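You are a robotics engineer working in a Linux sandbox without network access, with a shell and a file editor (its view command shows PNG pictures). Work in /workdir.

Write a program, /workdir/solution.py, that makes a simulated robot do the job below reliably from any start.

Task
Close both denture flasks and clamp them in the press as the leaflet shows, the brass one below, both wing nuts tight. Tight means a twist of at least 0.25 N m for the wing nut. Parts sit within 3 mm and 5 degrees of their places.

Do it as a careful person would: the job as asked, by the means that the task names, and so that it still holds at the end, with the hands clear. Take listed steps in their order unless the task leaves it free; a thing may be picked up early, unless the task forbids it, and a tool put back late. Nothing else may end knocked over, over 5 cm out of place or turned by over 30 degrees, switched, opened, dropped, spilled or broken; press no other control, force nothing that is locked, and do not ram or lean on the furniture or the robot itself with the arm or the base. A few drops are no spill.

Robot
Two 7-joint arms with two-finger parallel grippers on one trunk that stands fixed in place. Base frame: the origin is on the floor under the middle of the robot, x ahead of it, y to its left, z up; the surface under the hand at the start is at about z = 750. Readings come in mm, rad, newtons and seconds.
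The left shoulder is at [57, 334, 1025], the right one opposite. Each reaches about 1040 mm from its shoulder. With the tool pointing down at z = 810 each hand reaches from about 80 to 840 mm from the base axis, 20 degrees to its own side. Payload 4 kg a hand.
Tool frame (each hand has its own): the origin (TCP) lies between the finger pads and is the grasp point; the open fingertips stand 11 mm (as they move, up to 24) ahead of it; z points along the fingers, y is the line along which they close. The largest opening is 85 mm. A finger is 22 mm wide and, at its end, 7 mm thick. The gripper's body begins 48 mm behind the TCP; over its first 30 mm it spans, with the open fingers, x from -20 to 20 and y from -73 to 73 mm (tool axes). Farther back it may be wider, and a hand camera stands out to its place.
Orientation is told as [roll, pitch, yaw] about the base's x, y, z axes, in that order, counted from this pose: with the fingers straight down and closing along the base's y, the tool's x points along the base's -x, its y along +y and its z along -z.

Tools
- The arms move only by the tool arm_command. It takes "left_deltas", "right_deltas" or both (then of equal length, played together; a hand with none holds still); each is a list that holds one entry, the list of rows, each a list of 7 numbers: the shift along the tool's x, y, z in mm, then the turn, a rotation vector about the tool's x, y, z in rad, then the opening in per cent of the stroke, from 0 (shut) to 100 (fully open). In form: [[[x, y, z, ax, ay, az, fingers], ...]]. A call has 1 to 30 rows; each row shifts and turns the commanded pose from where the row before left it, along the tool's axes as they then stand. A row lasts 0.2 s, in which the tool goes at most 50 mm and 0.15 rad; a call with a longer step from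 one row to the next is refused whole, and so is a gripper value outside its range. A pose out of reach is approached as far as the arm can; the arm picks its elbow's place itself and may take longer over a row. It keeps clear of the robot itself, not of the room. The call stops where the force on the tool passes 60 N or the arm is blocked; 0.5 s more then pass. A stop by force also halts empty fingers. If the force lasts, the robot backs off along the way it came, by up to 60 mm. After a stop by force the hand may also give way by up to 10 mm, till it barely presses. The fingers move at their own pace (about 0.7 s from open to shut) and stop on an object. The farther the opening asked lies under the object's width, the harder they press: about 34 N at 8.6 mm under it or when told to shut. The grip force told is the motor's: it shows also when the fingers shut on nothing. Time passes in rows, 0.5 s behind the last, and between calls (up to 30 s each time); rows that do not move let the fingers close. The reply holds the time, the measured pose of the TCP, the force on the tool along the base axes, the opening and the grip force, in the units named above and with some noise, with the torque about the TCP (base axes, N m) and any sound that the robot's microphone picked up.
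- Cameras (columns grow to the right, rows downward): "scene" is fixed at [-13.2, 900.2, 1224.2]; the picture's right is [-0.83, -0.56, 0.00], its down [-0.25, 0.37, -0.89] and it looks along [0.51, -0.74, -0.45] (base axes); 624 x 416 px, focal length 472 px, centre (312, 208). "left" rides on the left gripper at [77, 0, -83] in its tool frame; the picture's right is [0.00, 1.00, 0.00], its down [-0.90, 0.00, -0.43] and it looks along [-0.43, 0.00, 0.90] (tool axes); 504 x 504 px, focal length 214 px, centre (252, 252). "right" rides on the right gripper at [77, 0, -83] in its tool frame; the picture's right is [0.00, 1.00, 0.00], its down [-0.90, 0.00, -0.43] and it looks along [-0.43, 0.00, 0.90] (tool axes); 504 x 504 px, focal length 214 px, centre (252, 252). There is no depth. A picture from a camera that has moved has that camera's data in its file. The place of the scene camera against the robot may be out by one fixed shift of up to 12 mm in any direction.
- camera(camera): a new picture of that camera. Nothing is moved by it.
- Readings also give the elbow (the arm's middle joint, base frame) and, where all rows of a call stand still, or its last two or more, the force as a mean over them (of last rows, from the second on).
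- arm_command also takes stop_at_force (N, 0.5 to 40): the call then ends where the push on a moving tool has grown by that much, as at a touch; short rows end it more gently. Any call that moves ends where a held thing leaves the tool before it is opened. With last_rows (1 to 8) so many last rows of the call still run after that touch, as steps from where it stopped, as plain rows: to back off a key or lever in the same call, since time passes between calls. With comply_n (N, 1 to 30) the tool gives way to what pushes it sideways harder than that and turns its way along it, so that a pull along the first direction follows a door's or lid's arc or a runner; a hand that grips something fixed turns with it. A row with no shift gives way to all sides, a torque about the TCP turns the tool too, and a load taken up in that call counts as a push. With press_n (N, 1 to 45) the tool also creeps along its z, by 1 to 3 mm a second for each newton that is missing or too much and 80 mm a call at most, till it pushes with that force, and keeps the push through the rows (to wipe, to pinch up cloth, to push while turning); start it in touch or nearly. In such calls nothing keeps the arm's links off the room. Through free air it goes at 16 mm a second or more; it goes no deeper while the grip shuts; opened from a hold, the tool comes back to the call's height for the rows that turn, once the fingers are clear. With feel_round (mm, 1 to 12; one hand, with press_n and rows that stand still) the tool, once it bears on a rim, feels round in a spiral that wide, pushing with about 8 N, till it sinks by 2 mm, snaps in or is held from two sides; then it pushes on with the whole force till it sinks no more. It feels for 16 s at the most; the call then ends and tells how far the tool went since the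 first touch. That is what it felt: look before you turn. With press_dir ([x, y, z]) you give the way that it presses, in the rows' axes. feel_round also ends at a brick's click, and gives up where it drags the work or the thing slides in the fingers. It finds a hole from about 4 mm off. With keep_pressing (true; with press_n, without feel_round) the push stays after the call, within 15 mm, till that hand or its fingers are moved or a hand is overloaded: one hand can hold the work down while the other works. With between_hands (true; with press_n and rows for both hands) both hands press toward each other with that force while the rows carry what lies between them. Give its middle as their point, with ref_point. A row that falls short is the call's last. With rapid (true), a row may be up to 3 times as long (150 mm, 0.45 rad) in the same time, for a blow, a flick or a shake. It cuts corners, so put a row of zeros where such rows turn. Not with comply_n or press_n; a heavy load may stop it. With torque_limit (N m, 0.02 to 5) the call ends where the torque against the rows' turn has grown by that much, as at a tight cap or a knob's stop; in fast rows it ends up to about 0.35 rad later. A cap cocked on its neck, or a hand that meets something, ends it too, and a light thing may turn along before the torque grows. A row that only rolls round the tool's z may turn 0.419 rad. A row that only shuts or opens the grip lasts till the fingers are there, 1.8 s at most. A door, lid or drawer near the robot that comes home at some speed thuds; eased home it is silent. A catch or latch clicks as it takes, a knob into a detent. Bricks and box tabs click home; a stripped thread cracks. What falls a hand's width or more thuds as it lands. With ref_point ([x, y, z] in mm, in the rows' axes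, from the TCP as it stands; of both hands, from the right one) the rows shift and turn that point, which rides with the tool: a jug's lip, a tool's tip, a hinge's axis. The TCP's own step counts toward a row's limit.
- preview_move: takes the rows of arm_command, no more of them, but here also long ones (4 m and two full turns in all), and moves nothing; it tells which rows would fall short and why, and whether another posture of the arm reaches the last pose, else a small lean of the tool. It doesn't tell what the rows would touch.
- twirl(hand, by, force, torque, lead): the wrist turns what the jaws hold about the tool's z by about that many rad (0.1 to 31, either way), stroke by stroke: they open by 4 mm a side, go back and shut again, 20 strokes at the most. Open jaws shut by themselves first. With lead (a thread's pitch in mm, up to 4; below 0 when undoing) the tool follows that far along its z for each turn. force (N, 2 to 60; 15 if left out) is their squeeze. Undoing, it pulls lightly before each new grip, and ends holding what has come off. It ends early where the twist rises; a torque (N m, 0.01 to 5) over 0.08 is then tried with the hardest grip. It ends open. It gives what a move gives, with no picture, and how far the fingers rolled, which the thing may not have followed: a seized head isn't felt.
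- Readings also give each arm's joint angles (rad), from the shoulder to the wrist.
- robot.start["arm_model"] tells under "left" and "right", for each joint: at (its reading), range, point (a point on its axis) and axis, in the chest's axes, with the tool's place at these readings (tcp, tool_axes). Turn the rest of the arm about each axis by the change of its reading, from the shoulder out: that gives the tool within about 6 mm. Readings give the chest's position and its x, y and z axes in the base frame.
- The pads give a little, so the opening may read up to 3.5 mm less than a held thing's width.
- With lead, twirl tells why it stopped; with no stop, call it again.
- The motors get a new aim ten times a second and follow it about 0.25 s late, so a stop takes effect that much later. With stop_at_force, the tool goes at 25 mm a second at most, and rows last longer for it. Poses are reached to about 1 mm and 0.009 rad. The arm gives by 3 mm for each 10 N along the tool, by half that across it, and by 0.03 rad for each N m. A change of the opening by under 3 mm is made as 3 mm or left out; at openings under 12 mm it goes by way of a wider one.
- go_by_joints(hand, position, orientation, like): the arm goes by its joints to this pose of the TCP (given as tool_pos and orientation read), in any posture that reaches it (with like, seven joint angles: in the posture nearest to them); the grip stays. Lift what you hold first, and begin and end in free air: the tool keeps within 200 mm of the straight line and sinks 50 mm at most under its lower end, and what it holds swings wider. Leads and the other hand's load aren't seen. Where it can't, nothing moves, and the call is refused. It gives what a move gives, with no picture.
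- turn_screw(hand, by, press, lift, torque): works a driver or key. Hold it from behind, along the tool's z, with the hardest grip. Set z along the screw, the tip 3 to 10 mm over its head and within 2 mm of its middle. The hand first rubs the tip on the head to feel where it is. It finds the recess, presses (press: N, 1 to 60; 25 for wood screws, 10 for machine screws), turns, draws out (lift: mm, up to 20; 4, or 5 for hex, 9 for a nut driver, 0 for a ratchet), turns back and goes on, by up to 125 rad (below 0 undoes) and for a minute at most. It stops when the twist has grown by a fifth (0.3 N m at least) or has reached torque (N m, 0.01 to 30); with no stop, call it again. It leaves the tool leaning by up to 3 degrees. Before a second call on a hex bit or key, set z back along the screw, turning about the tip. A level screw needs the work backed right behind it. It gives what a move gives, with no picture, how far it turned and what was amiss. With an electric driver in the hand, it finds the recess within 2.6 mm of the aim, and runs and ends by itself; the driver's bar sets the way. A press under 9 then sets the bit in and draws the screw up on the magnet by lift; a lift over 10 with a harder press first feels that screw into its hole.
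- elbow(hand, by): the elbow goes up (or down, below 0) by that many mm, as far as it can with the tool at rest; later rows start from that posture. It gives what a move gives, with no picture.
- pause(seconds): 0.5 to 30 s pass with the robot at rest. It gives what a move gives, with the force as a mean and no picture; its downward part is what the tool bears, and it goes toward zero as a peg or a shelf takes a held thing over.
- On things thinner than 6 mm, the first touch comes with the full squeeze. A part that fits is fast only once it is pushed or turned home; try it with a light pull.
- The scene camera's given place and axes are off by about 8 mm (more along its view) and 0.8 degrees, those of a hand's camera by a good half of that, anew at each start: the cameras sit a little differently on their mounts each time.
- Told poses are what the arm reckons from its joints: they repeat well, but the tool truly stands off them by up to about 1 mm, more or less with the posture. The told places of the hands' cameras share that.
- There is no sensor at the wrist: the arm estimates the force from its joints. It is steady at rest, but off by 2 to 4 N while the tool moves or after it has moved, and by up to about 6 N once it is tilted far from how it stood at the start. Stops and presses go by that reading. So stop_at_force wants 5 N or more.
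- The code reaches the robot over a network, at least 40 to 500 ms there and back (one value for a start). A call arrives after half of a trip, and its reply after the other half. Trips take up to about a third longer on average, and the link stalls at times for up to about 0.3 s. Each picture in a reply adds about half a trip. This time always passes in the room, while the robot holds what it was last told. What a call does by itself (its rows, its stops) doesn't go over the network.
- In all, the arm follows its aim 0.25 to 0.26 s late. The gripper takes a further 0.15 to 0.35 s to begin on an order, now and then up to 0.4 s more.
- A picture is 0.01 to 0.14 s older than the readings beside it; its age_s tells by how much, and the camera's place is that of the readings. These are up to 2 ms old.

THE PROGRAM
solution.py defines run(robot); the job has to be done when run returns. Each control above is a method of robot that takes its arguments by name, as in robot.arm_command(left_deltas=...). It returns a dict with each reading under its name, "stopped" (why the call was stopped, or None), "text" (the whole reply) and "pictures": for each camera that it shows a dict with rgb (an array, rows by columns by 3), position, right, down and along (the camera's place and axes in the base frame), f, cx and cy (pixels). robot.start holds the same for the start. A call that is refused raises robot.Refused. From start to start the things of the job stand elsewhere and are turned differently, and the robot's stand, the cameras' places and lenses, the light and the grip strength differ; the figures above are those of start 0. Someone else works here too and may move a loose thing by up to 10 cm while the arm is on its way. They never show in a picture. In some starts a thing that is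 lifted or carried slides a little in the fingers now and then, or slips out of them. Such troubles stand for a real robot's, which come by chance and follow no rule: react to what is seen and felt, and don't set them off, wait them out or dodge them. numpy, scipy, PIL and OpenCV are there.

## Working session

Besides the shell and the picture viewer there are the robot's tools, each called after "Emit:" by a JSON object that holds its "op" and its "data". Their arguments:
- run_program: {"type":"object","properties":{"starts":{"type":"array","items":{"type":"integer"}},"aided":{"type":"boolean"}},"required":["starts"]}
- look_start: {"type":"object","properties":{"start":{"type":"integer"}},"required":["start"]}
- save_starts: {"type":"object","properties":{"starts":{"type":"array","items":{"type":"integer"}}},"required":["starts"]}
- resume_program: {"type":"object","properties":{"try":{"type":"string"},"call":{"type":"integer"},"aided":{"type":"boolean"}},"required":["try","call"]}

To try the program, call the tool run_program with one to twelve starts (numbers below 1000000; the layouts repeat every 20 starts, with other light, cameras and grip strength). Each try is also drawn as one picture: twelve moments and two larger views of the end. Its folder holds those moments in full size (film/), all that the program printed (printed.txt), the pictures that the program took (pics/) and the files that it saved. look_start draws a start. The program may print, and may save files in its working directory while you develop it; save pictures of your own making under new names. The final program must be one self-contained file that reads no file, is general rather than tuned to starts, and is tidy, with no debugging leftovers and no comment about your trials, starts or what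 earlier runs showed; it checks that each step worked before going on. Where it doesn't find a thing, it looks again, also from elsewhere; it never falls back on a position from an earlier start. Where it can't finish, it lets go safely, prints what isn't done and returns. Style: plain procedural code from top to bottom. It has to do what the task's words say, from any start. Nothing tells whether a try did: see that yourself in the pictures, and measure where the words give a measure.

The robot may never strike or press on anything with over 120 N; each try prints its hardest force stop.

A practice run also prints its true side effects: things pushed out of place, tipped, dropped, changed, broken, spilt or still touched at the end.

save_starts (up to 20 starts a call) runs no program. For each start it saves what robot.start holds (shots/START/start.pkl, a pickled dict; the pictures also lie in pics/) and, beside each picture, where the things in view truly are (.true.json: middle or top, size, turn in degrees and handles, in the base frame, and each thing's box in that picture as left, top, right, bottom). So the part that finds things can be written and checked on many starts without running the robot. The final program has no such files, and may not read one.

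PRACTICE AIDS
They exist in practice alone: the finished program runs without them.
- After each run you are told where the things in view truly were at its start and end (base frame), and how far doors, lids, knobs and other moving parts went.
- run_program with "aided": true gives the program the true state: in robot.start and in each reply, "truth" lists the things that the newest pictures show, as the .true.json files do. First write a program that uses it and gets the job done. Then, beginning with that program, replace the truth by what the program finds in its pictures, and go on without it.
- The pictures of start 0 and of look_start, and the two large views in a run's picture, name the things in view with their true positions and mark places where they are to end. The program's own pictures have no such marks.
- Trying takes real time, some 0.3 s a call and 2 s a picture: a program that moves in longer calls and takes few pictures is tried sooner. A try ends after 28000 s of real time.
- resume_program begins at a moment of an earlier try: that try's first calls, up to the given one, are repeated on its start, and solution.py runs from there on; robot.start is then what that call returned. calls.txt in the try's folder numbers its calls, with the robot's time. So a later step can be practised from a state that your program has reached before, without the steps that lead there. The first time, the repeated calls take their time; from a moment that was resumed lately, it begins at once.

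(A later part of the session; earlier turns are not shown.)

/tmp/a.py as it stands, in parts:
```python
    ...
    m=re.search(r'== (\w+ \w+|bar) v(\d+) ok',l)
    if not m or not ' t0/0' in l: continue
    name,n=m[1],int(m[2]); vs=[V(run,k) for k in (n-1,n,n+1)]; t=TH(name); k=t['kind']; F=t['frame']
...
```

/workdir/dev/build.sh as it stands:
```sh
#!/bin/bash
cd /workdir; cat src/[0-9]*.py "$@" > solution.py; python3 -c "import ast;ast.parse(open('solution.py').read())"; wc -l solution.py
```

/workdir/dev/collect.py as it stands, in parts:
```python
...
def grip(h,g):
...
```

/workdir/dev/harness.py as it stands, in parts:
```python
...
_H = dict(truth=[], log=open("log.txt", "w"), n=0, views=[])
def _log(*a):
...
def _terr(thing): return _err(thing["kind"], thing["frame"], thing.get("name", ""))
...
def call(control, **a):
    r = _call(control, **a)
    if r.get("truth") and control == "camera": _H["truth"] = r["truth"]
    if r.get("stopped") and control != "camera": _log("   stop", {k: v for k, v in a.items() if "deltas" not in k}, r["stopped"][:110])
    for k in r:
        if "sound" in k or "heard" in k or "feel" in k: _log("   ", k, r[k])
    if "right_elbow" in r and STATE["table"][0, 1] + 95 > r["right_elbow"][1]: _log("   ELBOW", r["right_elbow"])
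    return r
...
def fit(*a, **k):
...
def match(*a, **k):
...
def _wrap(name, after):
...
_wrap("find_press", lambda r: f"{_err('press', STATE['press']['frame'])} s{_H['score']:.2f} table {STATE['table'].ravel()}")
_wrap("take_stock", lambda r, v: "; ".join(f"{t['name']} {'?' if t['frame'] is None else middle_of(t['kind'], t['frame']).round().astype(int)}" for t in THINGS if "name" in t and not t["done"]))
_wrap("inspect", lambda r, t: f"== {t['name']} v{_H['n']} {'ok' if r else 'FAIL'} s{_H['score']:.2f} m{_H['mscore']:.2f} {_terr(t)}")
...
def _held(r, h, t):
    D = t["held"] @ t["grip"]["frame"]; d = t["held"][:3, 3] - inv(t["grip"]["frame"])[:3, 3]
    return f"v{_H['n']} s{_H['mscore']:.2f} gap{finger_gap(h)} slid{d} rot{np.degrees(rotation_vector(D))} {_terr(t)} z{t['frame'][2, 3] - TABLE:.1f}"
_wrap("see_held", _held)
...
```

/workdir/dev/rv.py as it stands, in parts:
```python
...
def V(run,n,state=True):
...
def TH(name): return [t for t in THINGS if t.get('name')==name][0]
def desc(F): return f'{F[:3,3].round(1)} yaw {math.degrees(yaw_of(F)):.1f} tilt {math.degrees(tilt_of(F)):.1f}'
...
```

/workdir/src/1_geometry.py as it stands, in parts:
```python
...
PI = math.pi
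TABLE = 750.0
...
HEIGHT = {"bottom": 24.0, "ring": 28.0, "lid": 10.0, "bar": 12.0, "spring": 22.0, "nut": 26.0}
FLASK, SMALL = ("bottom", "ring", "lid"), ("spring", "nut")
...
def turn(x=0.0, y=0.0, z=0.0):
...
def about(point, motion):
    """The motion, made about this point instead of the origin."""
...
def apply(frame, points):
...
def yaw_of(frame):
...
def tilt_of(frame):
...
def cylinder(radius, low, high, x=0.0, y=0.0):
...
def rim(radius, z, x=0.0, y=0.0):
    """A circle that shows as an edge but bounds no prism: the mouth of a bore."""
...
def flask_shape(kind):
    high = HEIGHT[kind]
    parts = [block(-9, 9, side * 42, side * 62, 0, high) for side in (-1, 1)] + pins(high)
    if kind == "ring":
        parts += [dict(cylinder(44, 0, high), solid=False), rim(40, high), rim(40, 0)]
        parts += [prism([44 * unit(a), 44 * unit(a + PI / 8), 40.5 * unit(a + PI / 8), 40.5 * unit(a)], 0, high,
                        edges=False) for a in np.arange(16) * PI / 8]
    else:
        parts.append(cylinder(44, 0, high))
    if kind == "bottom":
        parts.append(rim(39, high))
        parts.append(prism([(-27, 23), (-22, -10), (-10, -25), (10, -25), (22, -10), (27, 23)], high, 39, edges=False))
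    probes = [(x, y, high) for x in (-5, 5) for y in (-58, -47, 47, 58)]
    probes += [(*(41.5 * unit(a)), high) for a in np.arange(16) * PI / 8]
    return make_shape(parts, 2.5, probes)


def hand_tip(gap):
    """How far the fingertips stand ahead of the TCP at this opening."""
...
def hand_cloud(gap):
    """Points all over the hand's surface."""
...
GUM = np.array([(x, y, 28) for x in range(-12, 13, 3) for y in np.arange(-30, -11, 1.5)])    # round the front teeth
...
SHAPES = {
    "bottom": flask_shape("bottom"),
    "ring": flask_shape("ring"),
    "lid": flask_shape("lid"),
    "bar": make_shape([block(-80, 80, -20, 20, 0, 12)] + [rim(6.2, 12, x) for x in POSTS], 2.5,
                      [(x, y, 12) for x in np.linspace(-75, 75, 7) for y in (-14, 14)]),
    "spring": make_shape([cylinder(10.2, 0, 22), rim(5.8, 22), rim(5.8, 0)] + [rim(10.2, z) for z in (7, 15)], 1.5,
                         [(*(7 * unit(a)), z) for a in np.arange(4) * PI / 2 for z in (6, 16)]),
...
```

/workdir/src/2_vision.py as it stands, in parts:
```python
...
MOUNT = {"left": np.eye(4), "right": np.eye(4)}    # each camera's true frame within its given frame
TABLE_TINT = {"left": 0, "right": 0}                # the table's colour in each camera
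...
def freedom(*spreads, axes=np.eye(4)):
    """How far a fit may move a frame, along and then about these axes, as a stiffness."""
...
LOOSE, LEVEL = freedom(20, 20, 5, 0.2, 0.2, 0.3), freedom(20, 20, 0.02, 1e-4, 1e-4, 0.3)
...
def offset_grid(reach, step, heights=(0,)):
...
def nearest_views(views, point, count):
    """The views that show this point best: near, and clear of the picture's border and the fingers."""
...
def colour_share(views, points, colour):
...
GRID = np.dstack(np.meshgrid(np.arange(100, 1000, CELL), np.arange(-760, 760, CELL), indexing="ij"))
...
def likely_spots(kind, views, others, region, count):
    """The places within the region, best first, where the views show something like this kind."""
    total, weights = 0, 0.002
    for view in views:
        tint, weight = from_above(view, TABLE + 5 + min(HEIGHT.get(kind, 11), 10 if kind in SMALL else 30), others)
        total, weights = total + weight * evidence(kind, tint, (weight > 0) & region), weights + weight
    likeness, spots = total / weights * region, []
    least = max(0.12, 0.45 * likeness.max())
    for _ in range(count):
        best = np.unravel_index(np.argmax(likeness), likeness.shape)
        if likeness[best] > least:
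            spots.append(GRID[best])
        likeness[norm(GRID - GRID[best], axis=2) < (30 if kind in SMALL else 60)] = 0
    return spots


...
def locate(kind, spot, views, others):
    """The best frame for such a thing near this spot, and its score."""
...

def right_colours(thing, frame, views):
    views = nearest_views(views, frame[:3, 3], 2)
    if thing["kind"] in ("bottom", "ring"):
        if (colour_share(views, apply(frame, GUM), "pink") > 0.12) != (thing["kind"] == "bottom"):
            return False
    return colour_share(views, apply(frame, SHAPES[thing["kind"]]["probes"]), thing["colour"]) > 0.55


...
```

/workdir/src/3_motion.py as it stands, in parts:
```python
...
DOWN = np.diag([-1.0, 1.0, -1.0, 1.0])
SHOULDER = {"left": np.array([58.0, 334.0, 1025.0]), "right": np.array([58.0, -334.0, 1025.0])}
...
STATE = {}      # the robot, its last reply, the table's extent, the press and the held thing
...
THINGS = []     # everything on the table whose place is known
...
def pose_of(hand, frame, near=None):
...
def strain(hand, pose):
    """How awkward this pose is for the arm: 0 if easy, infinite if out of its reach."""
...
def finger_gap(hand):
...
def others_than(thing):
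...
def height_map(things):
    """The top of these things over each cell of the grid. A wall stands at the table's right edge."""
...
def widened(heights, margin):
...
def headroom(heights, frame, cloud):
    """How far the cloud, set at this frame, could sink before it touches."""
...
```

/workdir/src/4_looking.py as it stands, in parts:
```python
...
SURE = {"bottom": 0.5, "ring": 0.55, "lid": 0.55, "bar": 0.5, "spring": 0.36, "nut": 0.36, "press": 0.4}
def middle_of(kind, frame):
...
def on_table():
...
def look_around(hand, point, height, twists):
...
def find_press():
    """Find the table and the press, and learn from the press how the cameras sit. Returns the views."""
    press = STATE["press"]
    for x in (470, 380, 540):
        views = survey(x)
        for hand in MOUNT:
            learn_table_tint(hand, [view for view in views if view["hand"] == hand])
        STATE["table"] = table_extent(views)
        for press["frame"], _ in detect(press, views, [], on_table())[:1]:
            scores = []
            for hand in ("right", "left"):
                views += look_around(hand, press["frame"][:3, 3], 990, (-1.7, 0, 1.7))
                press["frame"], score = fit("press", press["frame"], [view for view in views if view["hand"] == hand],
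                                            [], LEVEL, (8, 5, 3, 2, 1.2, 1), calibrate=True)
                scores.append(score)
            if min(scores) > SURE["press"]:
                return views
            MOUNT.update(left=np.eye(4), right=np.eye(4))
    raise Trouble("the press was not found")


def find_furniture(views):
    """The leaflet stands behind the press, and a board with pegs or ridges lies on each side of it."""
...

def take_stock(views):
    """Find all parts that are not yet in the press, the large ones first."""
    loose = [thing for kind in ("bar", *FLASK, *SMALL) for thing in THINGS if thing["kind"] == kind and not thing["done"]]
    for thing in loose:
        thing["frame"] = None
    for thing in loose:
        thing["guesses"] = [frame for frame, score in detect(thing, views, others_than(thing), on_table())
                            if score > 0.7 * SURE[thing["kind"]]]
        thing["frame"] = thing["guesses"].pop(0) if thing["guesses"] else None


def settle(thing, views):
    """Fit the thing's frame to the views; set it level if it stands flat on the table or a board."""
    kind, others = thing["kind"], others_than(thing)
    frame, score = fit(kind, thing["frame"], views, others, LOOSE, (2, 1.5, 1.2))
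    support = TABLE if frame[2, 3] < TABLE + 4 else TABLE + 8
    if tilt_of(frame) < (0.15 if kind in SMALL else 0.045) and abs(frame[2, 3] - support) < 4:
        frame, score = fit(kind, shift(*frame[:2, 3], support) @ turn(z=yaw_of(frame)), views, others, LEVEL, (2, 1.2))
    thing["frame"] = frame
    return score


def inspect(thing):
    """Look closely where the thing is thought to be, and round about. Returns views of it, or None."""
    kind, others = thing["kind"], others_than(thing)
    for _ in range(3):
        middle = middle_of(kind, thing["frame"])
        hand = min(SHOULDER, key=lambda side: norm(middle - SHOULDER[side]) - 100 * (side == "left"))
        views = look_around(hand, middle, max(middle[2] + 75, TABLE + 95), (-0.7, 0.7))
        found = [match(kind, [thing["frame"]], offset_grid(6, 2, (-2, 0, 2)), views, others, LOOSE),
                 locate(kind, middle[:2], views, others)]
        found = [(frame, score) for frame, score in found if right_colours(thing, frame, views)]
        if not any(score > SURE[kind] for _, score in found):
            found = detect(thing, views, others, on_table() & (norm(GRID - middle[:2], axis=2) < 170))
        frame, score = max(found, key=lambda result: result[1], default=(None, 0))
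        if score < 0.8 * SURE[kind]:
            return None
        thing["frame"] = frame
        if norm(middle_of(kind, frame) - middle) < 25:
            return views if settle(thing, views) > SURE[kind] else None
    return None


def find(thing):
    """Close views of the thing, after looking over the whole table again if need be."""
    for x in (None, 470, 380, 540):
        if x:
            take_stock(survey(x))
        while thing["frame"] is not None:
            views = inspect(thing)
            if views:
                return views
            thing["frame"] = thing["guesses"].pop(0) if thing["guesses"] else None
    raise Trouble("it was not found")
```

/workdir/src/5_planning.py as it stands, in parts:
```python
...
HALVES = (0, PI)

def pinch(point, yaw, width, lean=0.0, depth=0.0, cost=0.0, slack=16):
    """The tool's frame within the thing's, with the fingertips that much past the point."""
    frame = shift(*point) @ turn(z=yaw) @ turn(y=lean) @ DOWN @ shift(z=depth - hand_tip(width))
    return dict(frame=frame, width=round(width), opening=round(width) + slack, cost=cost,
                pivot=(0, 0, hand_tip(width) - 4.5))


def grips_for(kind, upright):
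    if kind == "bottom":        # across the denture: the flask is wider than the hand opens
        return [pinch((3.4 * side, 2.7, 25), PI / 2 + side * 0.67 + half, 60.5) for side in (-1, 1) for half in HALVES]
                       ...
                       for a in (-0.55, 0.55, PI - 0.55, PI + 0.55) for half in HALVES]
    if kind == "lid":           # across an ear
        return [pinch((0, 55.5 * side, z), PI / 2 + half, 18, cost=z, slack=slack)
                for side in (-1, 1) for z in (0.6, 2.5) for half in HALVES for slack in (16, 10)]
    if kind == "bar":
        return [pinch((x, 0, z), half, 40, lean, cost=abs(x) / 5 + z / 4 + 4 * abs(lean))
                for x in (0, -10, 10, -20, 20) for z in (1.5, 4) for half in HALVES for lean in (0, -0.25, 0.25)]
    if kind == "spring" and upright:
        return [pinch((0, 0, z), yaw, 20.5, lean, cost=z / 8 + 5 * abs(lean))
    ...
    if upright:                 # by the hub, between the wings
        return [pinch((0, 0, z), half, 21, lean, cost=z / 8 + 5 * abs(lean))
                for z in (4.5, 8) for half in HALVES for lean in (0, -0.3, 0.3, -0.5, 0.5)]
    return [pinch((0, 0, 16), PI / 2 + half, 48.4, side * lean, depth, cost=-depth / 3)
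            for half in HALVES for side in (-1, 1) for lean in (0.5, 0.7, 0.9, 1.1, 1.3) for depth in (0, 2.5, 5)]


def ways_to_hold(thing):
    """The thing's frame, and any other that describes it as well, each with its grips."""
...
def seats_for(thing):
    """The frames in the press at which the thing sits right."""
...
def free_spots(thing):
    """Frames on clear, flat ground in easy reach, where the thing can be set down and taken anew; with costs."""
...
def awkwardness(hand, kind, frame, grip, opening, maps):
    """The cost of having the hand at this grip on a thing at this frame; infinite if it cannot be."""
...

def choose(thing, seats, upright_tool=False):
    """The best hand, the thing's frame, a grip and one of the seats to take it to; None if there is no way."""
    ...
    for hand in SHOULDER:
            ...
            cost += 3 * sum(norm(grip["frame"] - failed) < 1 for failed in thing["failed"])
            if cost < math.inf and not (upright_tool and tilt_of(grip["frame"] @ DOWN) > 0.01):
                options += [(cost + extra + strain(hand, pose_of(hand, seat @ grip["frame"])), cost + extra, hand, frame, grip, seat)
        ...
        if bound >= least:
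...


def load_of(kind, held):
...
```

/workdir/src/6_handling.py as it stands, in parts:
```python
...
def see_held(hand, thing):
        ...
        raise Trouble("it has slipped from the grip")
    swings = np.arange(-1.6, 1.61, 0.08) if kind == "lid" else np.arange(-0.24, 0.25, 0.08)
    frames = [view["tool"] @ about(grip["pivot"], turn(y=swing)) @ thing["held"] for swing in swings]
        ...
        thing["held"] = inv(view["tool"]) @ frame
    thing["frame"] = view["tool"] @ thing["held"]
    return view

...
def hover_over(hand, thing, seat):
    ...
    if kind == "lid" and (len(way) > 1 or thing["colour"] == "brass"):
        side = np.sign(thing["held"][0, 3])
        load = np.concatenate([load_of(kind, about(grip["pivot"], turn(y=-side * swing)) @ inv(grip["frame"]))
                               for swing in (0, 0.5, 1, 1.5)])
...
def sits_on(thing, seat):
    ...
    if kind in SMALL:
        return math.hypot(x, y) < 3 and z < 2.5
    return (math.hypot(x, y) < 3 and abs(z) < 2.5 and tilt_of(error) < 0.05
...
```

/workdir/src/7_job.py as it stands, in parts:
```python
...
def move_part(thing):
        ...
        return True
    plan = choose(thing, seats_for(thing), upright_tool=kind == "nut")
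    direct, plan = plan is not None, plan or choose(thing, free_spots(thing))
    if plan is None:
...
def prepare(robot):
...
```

```bash
cd /workdir; sed -i "s/if not m or not ' t0\/0' in l: continue/if not m or not ' t0\/0' in l or m[1]=='bar': continue/" /tmp/a.py; python3 /tmp/a.py | tail -62 | awk '{printf "%s | ", $0; if (NR%3==0) print ""}' | sed "s/'//g"; grep -n "take_stock" runs/024_start7/log.txt | cut -c1-420;  grep -n "take_stock" runs/024_start6/log.txt | cut -c1-420
```

```text
024_start6 brass bottom dz two views -0.7 one -1.1 | 024_start6 brass ring dz two views 0.7 one 0.7 | 024_start6 brass lid dz two views -1.4 one -1.5 | 
024_start6 brass lid dz two views -1.8 one -1.7 | 024_start6 alloy bottom dz two views -1.1 one -1.2 | 024_start6 alloy ring dz two views 0.9 one 0.2 | 
024_start6 alloy lid dz two views -1.2 one -1.6 | 024_start7 brass ring dz two views 0.4 one -0.1 | 024_start7 brass lid dz two views -1.1 one -2.1 | 
024_start7 alloy bottom dz two views -1.8 one -1.5 | 024_start7 alloy ring dz two views -0.6 one -0.4 | 024_start7 alloy lid dz two views -1.8 one -2.0 | 
(alloy bottom, end, 0) 11 -0.25 0.57 | (alloy bottom, end, 24) 73 0.02 0.35 | (alloy bottom, r39, 24) 466 -0.38 0.33 | 
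(alloy bottom, r44, 0) 53 -0.03 0.38 | (alloy bottom, r44, 24) 444 -0.45 0.32 | (alloy bottom, side, 0) 42 0.19 0.43 | 
(alloy bottom, side, 24) 168 0.05 0.3 | (alloy lid, end, 10) 83 -0.17 0.26 | (alloy lid, r44, 0) 100 0.14 0.4 | 
(alloy lid, r44, 10) 480 -0.65 0.25 | (alloy lid, side, 0) 65 -0.05 0.66 | (alloy lid, side, 10) 183 0.08 0.27 | 
(alloy ring, end, 0) 2 0.37 0.27 | (alloy ring, end, 28) 79 0.01 0.37 | (alloy ring, r40, 0) 332 0.06 0.4 | 
(alloy ring, r40, 28) 565 -0.07 0.33 | (alloy ring, r44, 0) 50 -0.09 0.37 | (alloy ring, r44, 28) 528 0.18 0.3 | 
(alloy ring, side, 0) 21 0.07 0.31 | (alloy ring, side, 28) 166 0.0 0.32 | (brass bottom, end, 0) 7 -0.27 0.12 | 
(brass bottom, end, 24) 39 0.08 0.38 | (brass bottom, r39, 24) 277 -0.25 0.29 | (brass bottom, r44, 0) 50 -0.31 0.26 | 
(brass bottom, r44, 24) 248 -0.42 0.26 | (brass bottom, side, 0) 24 -0.03 0.17 | (brass bottom, side, 24) 89 0.1 0.36 | 
(brass lid, end, 0) 6 -0.35 0.02 | (brass lid, end, 10) 104 0.13 0.25 | (brass lid, r44, 0) 115 -0.02 0.32 | 
(brass lid, r44, 10) 614 -0.59 0.35 | (brass lid, side, 0) 87 -0.3 0.46 | (brass lid, side, 10) 241 0.07 0.36 | 
(brass ring, end, 0) 3 -0.19 0.37 | (brass ring, end, 28) 81 0.02 0.34 | (brass ring, r40, 0) 378 0.33 0.46 | 
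(brass ring, r40, 28) 568 -0.01 0.34 | (brass ring, r44, 0) 79 -0.4 0.5 | (brass ring, r44, 28) 519 0.23 0.31 | 
(brass ring, side, 0) 22 -0.36 0.33 | (brass ring, side, 28) 157 0.02 0.36 | 2:[81] take_stock brass bottom [347 594 764]; brass ring [522 361 754]; brass lid [535 548 761]; alloy bottom [ 316 -319  768]; alloy ring [ 541 -115  771]; alloy lid [ 556 -318  761]; bar [ 430 -311  768]; first spring [354  80 769]; second spring [335 460 769]; first nut [326 153 763]; second nut [346 295 771] cpu35
16:[199] take_stock brass ring [521 361 754]; brass lid [535 548 760]; alloy bottom [ 316 -319  768]; alloy ring [ 541 -115  771]; alloy lid [ 556 -318  761]; bar [ 430 -311  768]; first spring [335 460 769]; second spring [351  79 761]; first nut [346 295 771]; second nut [325 153 763] cpu23
18:[268] take_stock brass ring [535 544 768]; brass lid [522 360 762]; alloy bottom ?; alloy ring [ 541 -115  771]; alloy lid [ 316 -320  771]; bar [ 430 -310  766]; first spring [335 461 769]; second spring [351  79 769]; first nut [325 153 763]; second nut [346 295 771] cpu35
42:[421] take_stock alloy bottom [ 316 -319  768]; alloy ring [ 541 -115  771]; alloy lid [ 556 -318  761]; bar [ 430 -311  768]; first spring [335 460 769]; second spring [351  79 761]; first nut [346 295 771]; second nut [325 153 763] cpu17
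2:[78] take_stock brass bottom ?; brass ring [600 493 771]; brass lid [580 309 763]; alloy bottom [387 -60 769]; alloy ring [613 -83 771]; alloy lid [ 653 -298  760]; bar [ 370 -228  764]; first spring [469 110 761]; second spring [354 193 761]; first nut [318 277 767]; second nut [333  66 763] cpu50
3:[140] take_stock brass bottom [342 421 768]; brass ring [600 493 771]; brass lid [581 309 762]; alloy bottom [388 -60 769]; alloy ring [613 -82 771]; alloy lid [ 653 -298  759]; bar [ 370 -228  764]; first spring [470 108 761]; second spring [354 193 761]; first nut [333  66 763]; second nut [340 289 771] cpu29
```

```bash
cd /workdir; cat > /tmp/a.py <<'E'
exec(open('/workdir/dev/rv.py').read())
vs=[V('024_start7',k) for k in range(1,15)][:13]
known=[t for t in THINGS if 'name' not in t]
for spot in ((534,544),(522,361),(541,-114),(556,-317),(317,-318),(349,593)):
    for k in FLASK:
        F,sc=locate(k,np.array(spot),vs,known); nv=nearest_views(vs,F[:3,3],2); pr=apply(F,SHAPES[k]['probes'])
        print(spot,k,desc(F),round(sc,2),[round(colour_share(nv,pr,c),2) for c in('brass','grey')],round(colour_share(nv,apply(F,GUM),'pink'),2))
print(likely_spots('ring',vs,known,on_table(),9))
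print(likely_spots('lid',vs,known,on_table(),9))
E
python3 /tmp/a.py
```

```text
(534, 544) bottom [533.2 542.9 763.7] yaw 101.6 tilt 1.3 0.77 [np.float64(0.75), np.float64(0.08)] 0.0
(534, 544) ring [534.  544.1 755.9] yaw 101.5 tilt 1.5 0.71 [np.float64(0.5), np.float64(0.38)] 0.0
(534, 544) lid [536.4 547.8 755. ] yaw 98.6 tilt 11.6 0.64 [np.float64(0.79), np.float64(0.17)] 0.0
(522, 361) bottom [521.2 360.9 743.8] yaw 143.0 tilt 2.7 0.49 [np.float64(1.0), np.float64(0.0)] 0.0
(522, 361) ring [521.2 361.2 740.3] yaw 143.1 tilt 2.6 0.51 [np.float64(1.0), np.float64(0.0)] 0.0
(522, 361) lid [522.  360.2 757.2] yaw 142.9 tilt 2.5 0.77 [np.float64(1.0), np.float64(0.0)] 0.0
(541, -114) bottom [ 541.1 -115.4  761.6] yaw 89.9 tilt 1.2 0.75 [np.float64(0.0), np.float64(1.0)] 0.0
(541, -114) ring [ 540.9 -114.9  757.4] yaw 89.7 tilt 0.2 0.83 [np.float64(0.0), np.float64(1.0)] 0.0
(541, -114) lid [ 540.9 -114.7  777.5] yaw 89.6 tilt 4.0 0.65 [np.float64(0.0), np.float64(1.0)] 0.0
(556, -317) bottom [ 555.8 -318.2  741.6] yaw 48.2 tilt 0.6 0.51 [np.float64(0.0), np.float64(1.0)] 0.0
(556, -317) ring [ 559.  -320.7  748.5] yaw 45.9 tilt 19.2 0.39 [np.float64(0.0), np.float64(1.0)] 0.0
(556, -317) lid [ 555.8 -318.2  755.7] yaw 48.2 tilt 1.3 0.76 [np.float64(0.0), np.float64(1.0)] 0.0
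(317, -318) bottom [ 315.8 -318.6  756.4] yaw 99.9 tilt 1.1 0.71 [np.float64(0.0), np.float64(1.0)] 0.39
(317, -318) ring [ 315.1 -318.6  750.3] yaw 99.9 tilt 1.9 0.58 [np.float64(0.0), np.float64(1.0)] 0.4
(317, -318) lid [ 314.  -319.   768.9] yaw 100.8 tilt 9.5 0.57 [np.float64(0.0), np.float64(1.0)] 0.06
(349, 593) bottom [346.6 592.5 752.1] yaw 102.1 tilt 6.0 0.61 [np.float64(0.71), np.float64(0.25)] 0.29
(349, 593) ring [344.5 594.5 743.8] yaw 103.4 tilt 5.7 0.53 [np.float64(0.62), np.float64(0.25)] 0.32
(349, 593) lid [339.1 603.6 743.5] yaw 105.3 tilt 10.3 0.52 [np.float64(0.5), np.float64(0.46)] 0.18
[array([534., 542.]), array([ 542., -116.]), array([ 318., -320.]), array([352., 586.]), array([518., 362.]), array([ 552., -316.])]
[array([538., 550.]), array([ 308., -322.]), array([344., 596.]), array([522., 360.]), array([ 546., -112.]), array([ 556., -318.])]
```

```bash
cd /workdir; tail -4 runs/024_start6/log.txt | cut -c1-150; ls runs/024_start6/v*.pkl | tail -1; cat > /tmp/a.py <<'E'
exec(open('/workdir/dev/rv.py').read())
v=V('024_start6',int(sys.argv[1])); t=TH('bar'); print(desc(t['frame']))
H=height_map(others_than(t)); maps=[widened(H,m) for m in (2,6,12)]
for hand in SHOULDER:
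  for F,g in ways_to_hold(t)[:6]:
    print(hand,g['cost'],awkwardness(hand,'bar',F,g,g['opening'],maps),[round(headroom(m,F@g['frame'],hand_cloud(40)),1) for m in maps],[ (round(awkwardness(hand,'bar',s,g,48,maps),1),round(strain(hand,pose_of(hand,s@g['frame'])),1),round(headroom(maps[0],s@g['frame'],hand_cloud(40)),1)) for s,_ in seats_for(t)])
print(len(free_spots(t)))
for th in THINGS: print(th.get('name',th['kind']),desc(th['frame']))
E
python3 /tmp/a.py $(ls runs/024_start6/v*.pkl | tail -1 | sed 's/.*v0*\([0-9]*\).pkl/\1/')
```

```text
[798] choose none 
[798] TROUBLE there is no way to take it v124 ['_run_module_as_main', '_run_code', '<module>', 'run', 'install', 'move_part']
[798] let_go done 
[798] TROUBLE the bar could not be put in place v124 ['_run_module_as_main', '_run_code', '<module>', 'run', 'install']
runs/024_start6/v124.pkl
[ 369.9 -228.5  758. ] yaw 92.2 tilt 0.0
left 0.375 inf [np.float64(-6.5), np.float64(-6.5), np.float64(-6.5)] [(np.float64(1.5), np.float64(0.7), np.float64(1.5)), (np.float64(0.0), 0.0, np.float64(1.5))]
left 1.375 inf [np.float64(-9.2), np.float64(-9.2), np.float64(-9.2)] [(inf, np.float64(0.5), np.float64(-1.2)), (inf, 0.0, np.float64(-1.2))]
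left 1.375 inf [np.float64(-8.5), np.float64(-9.2), np.float64(-9.2)] [(inf, np.float64(0.9), np.float64(-1.2)), (inf, 0.0, np.float64(-1.2))]
left 0.375 inf [np.float64(-6.5), np.float64(-6.5), np.float64(-6.5)] [(np.float64(0.0), 0.0, np.float64(1.5)), (np.float64(1.5), np.float64(0.7), np.float64(1.5))]
left 1.375 inf [np.float64(-8.5), np.float64(-9.2), np.float64(-9.2)] [(inf, 0.0, np.float64(-1.2)), (inf, np.float64(0.5), np.float64(-1.2))]
left 1.375 inf [np.float64(-9.2), np.float64(-9.2), np.float64(-9.2)] [(inf, 0.0, np.float64(-1.2)), (inf, np.float64(0.9), np.float64(-1.2))]
right 0.375 inf [np.float64(-6.5), np.float64(-6.5), np.float64(-6.5)] [(inf, np.float64(1.3), np.float64(1.5)), (inf, np.float64(1.6), np.float64(1.5))]
right 1.375 inf [np.float64(-9.2), np.float64(-9.2), np.float64(-9.2)] [(inf, inf, np.float64(-1.2)), (inf, np.float64(0.1), np.float64(-1.2))]
right 1.375 inf [np.float64(-8.5), np.float64(-9.2), np.float64(-9.2)] [(inf, 0.0, np.float64(-1.2)), (inf, inf, np.float64(-1.2))]
right 0.375 inf [np.float64(-6.5), np.float64(-6.5), np.float64(-6.5)] [(inf, np.float64(1.6), np.float64(1.5)), (inf, np.float64(1.3), np.float64(1.5))]
right 1.375 inf [np.float64(-8.5), np.float64(-9.2), np.float64(-9.2)] [(inf, np.float64(0.1), np.float64(-1.2)), (inf, inf, np.float64(-1.2))]
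right 1.375 inf [np.float64(-9.2), np.float64(-9.2), np.float64(-9.2)] [(inf, inf, np.float64(-1.2)), (inf, 0.0, np.float64(-1.2))]
64
press [582.  105.6 750. ] yaw -97.1 tilt 0.0
brass bottom [582.  105.6 766. ] yaw -97.1 tilt 0.0
brass ring [582.  105.6 790. ] yaw -97.1 tilt 0.0
brass lid [582.  105.6 818. ] yaw -97.1 tilt 0.0
alloy bottom [582.  105.6 828. ] yaw -97.1 tilt 0.0
alloy ring [582.  105.6 852. ] yaw -97.1 tilt 0.0
alloy lid [582.  105.6 880. ] yaw -97.1 tilt 0.0
bar [ 369.9 -228.5  758. ] yaw 92.2 tilt 0.0
first spring [469.7 106.4 750.1] yaw -2.1 tilt 6.0
second spring [354.  192.5 750. ] yaw -1.0 tilt 0.3
first nut [333.   66.4 750. ] yaw 107.5 tilt 2.0
second nut [340.  289.1 758. ] yaw 162.3 tilt 2.3
leaflet [723.8  88.8 750. ] yaw -84.2 tilt 0.0
board [480.5 396.3 750. ] yaw -93.4 tilt 0.0
peg [444.7 358.3 750. ] yaw -93.4 tilt 0.0
peg [441.2 298.4 750. ] yaw -93.4 tilt 0.0
board [ 504.5 -169.7  750. ] yaw -89.1 tilt 0.0
ridge [ 466.1 -240.3  750. ] yaw -89.1 tilt 0.0
ridge [ 396.6 -241.3  750. ] yaw -89.1 tilt 0.0
```

```bash
cd /workdir; python3 - <<'E'
p='src/1_geometry.py'; s=open(p).read()
s=s.replace('''        parts.append(cylinder(44, 0, high))
    if kind == "bottom":
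        parts.append(rim(39, high))''','''        parts.append(cylinder(43.5, 0, high))
    if kind == "bottom":
        parts.append(rim(38.7, high))''')
s=s.replace('''rim(5.8, 22), rim(5.8, 0)] + [rim(10.2, z) for z in (7, 15)], 1.5,''','''rim(5.8, 22), rim(5.8, 0)], 1.5,''')
open(p,'w').write(s)

p='src/2_vision.py'; s=open(p).read()
a=s.index('def right_colours')
s=s[:a]+'''def colour_of(kind, frame, views):
    """The colour of such a thing at this frame; None if the views show no colour that it can have."""
    views = nearest_views(views, frame[:3, 3], 2)
    if kind in FLASK and (colour_share(views, apply(frame, GUM), "pink") > 0.12) != (kind == "bottom"):
        return None
    probes = apply(frame, SHAPES[kind]["probes"])
    if kind in FLASK and colour_share(views, probes, "brass") > 0.25:
        return "brass"
    colour = {"press": "blue", "bar": "blue", "spring": "brass"}.get(kind, "grey")
    return colour if colour_share(views, probes, colour) > 0.5 else None


def recognise(kinds, spots, views, others):
    """What lies at these spots, if it is of one of these kinds: sightings, the surest first."""
    sightings = []
    for spot in spots:
        fits = [(kind, *locate(kind, spot, views, others)) for kind in kinds]
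        fits = [dict(kind=kind, colour=colour_of(kind, frame, views), frame=frame, score=score)
                for kind, frame, score in fits]
        sightings += sorted((seen for seen in fits if seen["colour"]), key=lambda seen: -seen["score"])[:1]
    return sorted(sightings, key=lambda seen: -seen["score"])


def detect(kinds, views, others, region):
    return recognise(kinds, likely_spots(kinds[0], views, others, region, 8 if kinds == FLASK else 5), views, others)
'''
s=s.replace('''TABLE + 5 + min(HEIGHT.get(kind, 11), 10 if kind in SMALL else 30), others)''','''TABLE + (25 if kind in FLASK else 15), others)''')
open(p,'w').write(s)

p='src/4_looking.py'; s=open(p).read()
s=s.replace('''        for press["frame"], _ in detect(press, views, [], on_table())[:1]:
            scores = []
''','''        for seen in detect(("press",), views, [], on_table())[:1]:
            press["frame"], scores = seen["frame"], []
''')
a=s.index('def take_stock'); b=s.index('def settle')
s=s[:a]+'''def frames_of(thing, sightings, sureness):
    return [seen["frame"] for seen in sightings if (seen["kind"], seen["colour"]) == (thing["kind"], thing["colour"])
            and seen["score"] > sureness * SURE[thing["kind"]]]


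def take_stock(views):
    """Find all parts that are not yet in the press, the large ones first."""
    loose = [thing for thing in THINGS if "place" in thing and not thing["done"]]
    for thing in loose:
        thing["frame"] = None
    for kinds in (("bar",), FLASK, ("spring",), ("nut",)):
        wanted = [thing for thing in loose if thing["kind"] in kinds]
        sightings = detect(kinds, views, others_than(None), on_table()) if wanted else []
        for thing in wanted:
            thing["guesses"] = frames_of(thing, sightings, 0.7)
            next_guess(thing)


def next_guess(thing):
    """Take the next place at which the thing may be and no other thing is."""
    taken = [middle_of(other["kind"], other["frame"]) for other in others_than(thing) if "place" in other]
    free = [frame for frame in thing["guesses"]
            if all(norm(middle_of(thing["kind"], frame) - middle) > 18 for middle in taken)]
    thing["frame"], thing["guesses"] = free[0] if free else None, free[1:]


'''+s[b:]
a=s.index('def inspect'); b=s.index('def find(')
s=s[:a]+'''def inspect(thing):
    """Look closely where the thing is thought to be, and round about. Returns views of it, or None."""
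    kind, others = thing["kind"], others_than(thing)
    kinds = FLASK if kind in FLASK else (kind,)
    for _ in range(3):
        middle = middle_of(kind, thing["frame"])
        hand = min(SHOULDER, key=lambda side: norm(middle - SHOULDER[side]) - 100 * (side == "left"))
        views = look_around(hand, middle, max(middle[2] + 75, TABLE + 95), (-0.7, 0.7))
        if norm(middle[:2] - STATE["press"]["frame"][:2, 3]) < 75 and thing["frame"][2, 3] > TABLE + 12:
            thing["frame"], score = match(kind, [thing["frame"]], offset_grid(6, 2, (-3, 0, 3, 6)), views, others, LOOSE)
            if score > SURE[kind]:
                return views
        around = on_table() & (norm(GRID - middle[:2], axis=2) < 170)
        frames = (frames_of(thing, recognise(kinds, [middle[:2]], views, others), 1)
                  or frames_of(thing, detect(kinds, views, others, around), 0.8))
        if not frames:
            return None
        thing["frame"] = frames[0]
        if norm(middle_of(kind, frames[0]) - middle) < 25:
            return views if settle(thing, views) > SURE[kind] else None
    return None


'''+s[b:]
s=s.replace('''            thing["frame"] = thing["guesses"].pop(0) if thing["guesses"] else None
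''','''            next_guess(thing)
''')
open(p,'w').write(s)

p='src/5_planning.py'; s=open(p).read()
s=s.replace('''def pinch(point, yaw, width, lean=0.0, depth=0.0, cost=0.0, slack=16):
    """The tool's frame within the thing's, with the fingertips that much past the point."""''','''def pinch(point, yaw, width, lean=0.0, depth=0.0, cost=0.0, slack=16, makeshift=False):
    """A grip, with the fingertips that deep past the point. A makeshift only serves to set the thing aside."""''')
s=s.replace('''                pivot=(0, 0, hand_tip(width) - 4.5))''','''                pivot=(0, 0, hand_tip(width) - 4.5), makeshift=makeshift)''')
s=s.replace('''    if kind == "lid":           # across an ear
        return [pinch((0, 55.5 * side, z), PI / 2 + half, 18, cost=z, slack=slack)
                for side in (-1, 1) for z in (0.6, 2.5) for half in HALVES for slack in (16, 10)]
    if kind == "bar":
        return [pinch((x, 0, z), half, 40, lean, cost=abs(x) / 5 + z / 4 + 4 * abs(lean))
                for x in (0, -10, 10, -20, 20) for z in (1.5, 4) for half in HALVES for lean in (0, -0.25, 0.25)]
''','''    if kind == "lid":           # across an ear, with the lid on the camera's side
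        return [pinch((0, 55.5 * side, z), side * PI / 2, 18, cost=z - slack / 20, slack=slack)
                for side in (-1, 1) for z in (0.6, 2.5) for slack in (16, 10)]
    if kind == "bar":
        return [pinch((x, 0, z), half, 40, lean, cost=abs(x) / 5 + z / 4 + 4 * abs(lean), makeshift=z > 8)
                for x in (0, -10, 10) for z in (1.5, 4, 8.6) for half in HALVES for lean in (0, -0.25, 0.25)]
''')
s=s.replace('''pinch((0, 0, z), half, 21, lean, cost=z / 8 + 5 * abs(lean))''','''pinch((0, 0, z), half, 21, lean, cost=z / 8 + 5 * abs(lean), makeshift=lean != 0)''')
s=s.replace('''side * lean, depth, cost=-depth / 3)''','''side * lean, depth, cost=-depth / 3, makeshift=True)''')
s=s.replace('def choose(thing, seats, upright_tool=False):','def choose(thing, seats, makeshift):')
s=s.replace('''not (upright_tool and tilt_of(grip["frame"] @ DOWN) > 0.01):''','''(makeshift or not grip["makeshift"]):''')
open(p,'w').write(s)

p='src/7_job.py'; s=open(p).read()
s=s.replace('''choose(thing, seats_for(thing), upright_tool=kind == "nut")''','''choose(thing, seats_for(thing), makeshift=False)''').replace('choose(thing, free_spots(thing))','choose(thing, free_spots(thing), makeshift=True)')
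open(p,'w').write(s)

p='src/6_handling.py'; s=open(p).read()
a=s.index('    swings = np.arange(-1.6'); b=s.index('    thing["frame"] = view["tool"] @ thing["held"]\n    return view')
s=s[:a]+'''    axes, others = view["tool"], others_than(thing)
    prior = freedom(1, 0.5, 0.5, 0.005, 0.01, 0.03, axes=axes) if kind in SMALL else freedom(8, 4, 8, 0.05, 0.15, 0.1, axes=axes)
    stayed = fit(kind, axes @ thing["held"], [view], others, prior, (2, 1.5, 1.2))
    swings = np.arange(-1.6, 0.11, 0.08) if kind == "lid" else np.arange(-0.24, 0.25, 0.08)
    frames = [axes @ about(grip["pivot"], turn(y=swing)) @ inv(grip["frame"]) for swing in swings]
    slid = match(kind, frames, np.mgrid[-8:9:2, -4:5:2, -8:9:2].reshape(3, -1).T @ axes[:3, :3].T, [view], others, prior, 3)
    frame, score = slid if slid[1] > stayed[1] + 0.1 else stayed
    if score > 0.6 * SURE[kind]:
        thing["held"] = inv(axes) @ frame
'''+s[b:]
s=s.replace('''        side = np.sign(thing["held"][0, 3])
        load = np.concatenate([load_of(kind, about(grip["pivot"], turn(y=-side * swing)) @ inv(grip["frame"]))''','''        load = np.concatenate([load_of(kind, about(grip["pivot"], turn(y=-swing)) @ inv(grip["frame"]))''')
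s=s.replace('''        return math.hypot(x, y) < 3 and z < 2.5''','''        return math.hypot(x, y) < 5 and z < (10 if kind == "spring" else 4)''')
open(p,'w').write(s)

p='dev/harness.py'; s=open(p).read()
s=s.replace('''f"v{_H['n']} s{_H['mscore']:.2f} gap{finger_gap(h)} slid''','''f"v{_H['n']} s{_H['scores'][0]:.2f}/{_H['mscore']:.2f} gap{finger_gap(h)} fz{STATE['reply'][h + '_wrist_force'][2]} slid''')
s=s.replace('''_wrap("take_stock", lambda r, v: "; ".join(f"{t['name']} {'?' if t['frame'] is None else middle_of(t['kind'], t['frame']).round().astype(int)}" for t in THINGS if "name" in t and not t["done"]))''','''def _stock(r, v):
    _H["truth"] = _H["all"] if "all" in _H and not any(t.get("done") for t in THINGS) else _H["truth"]
    return "; ".join(f"{t['name']} {'?' if t['frame'] is None else _terr(t)}" for t in THINGS if "name" in t and not t["done"])
_wrap("take_stock", _stock)''')
s=s.replace('''    if r.get("truth") and control == "camera": _H["truth"] = r["truth"]''','''    if r.get("truth") and control == "camera":
        _H["truth"] = r["truth"]
        _H["all"] = r["truth"] + [t for t in _H.get("all", []) if all(norm(np.array(t["centre"]) - u["centre"]) > 2 for u in r["truth"])]''')
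open(p,'w').write(s)
E
cat > dev/survey_only.py <<'E'
def run(robot):
    parts = prepare(robot)
    views = find_press(); find_furniture(views); take_stock(views)
    for k in THINGS:
        if k["kind"] in ("board", "leaflet"):
            c = min((t for t in _H["all"] if k["kind"] in t["name"]), key=lambda t: norm(t["centre"][:2] - k["frame"][:2, 3]))
            _log(k["kind"], apply(k["frame"], [0, 0, 0] if k["kind"] == "board" else [0, 96, 133])[:2] - c["centre"][:2], round(math.degrees(yaw_of(k["frame"])) - c["yaw"]))
    _pk.dump(dict(things=THINGS, table=STATE["table"], mount=MOUNT, tint=TABLE_TINT, truth=_H["all"]), open("stock.pkl", "wb"))
E
dev/build.sh dev/harness.py dev/survey_only.py
```

```text
1475 solution.py
```

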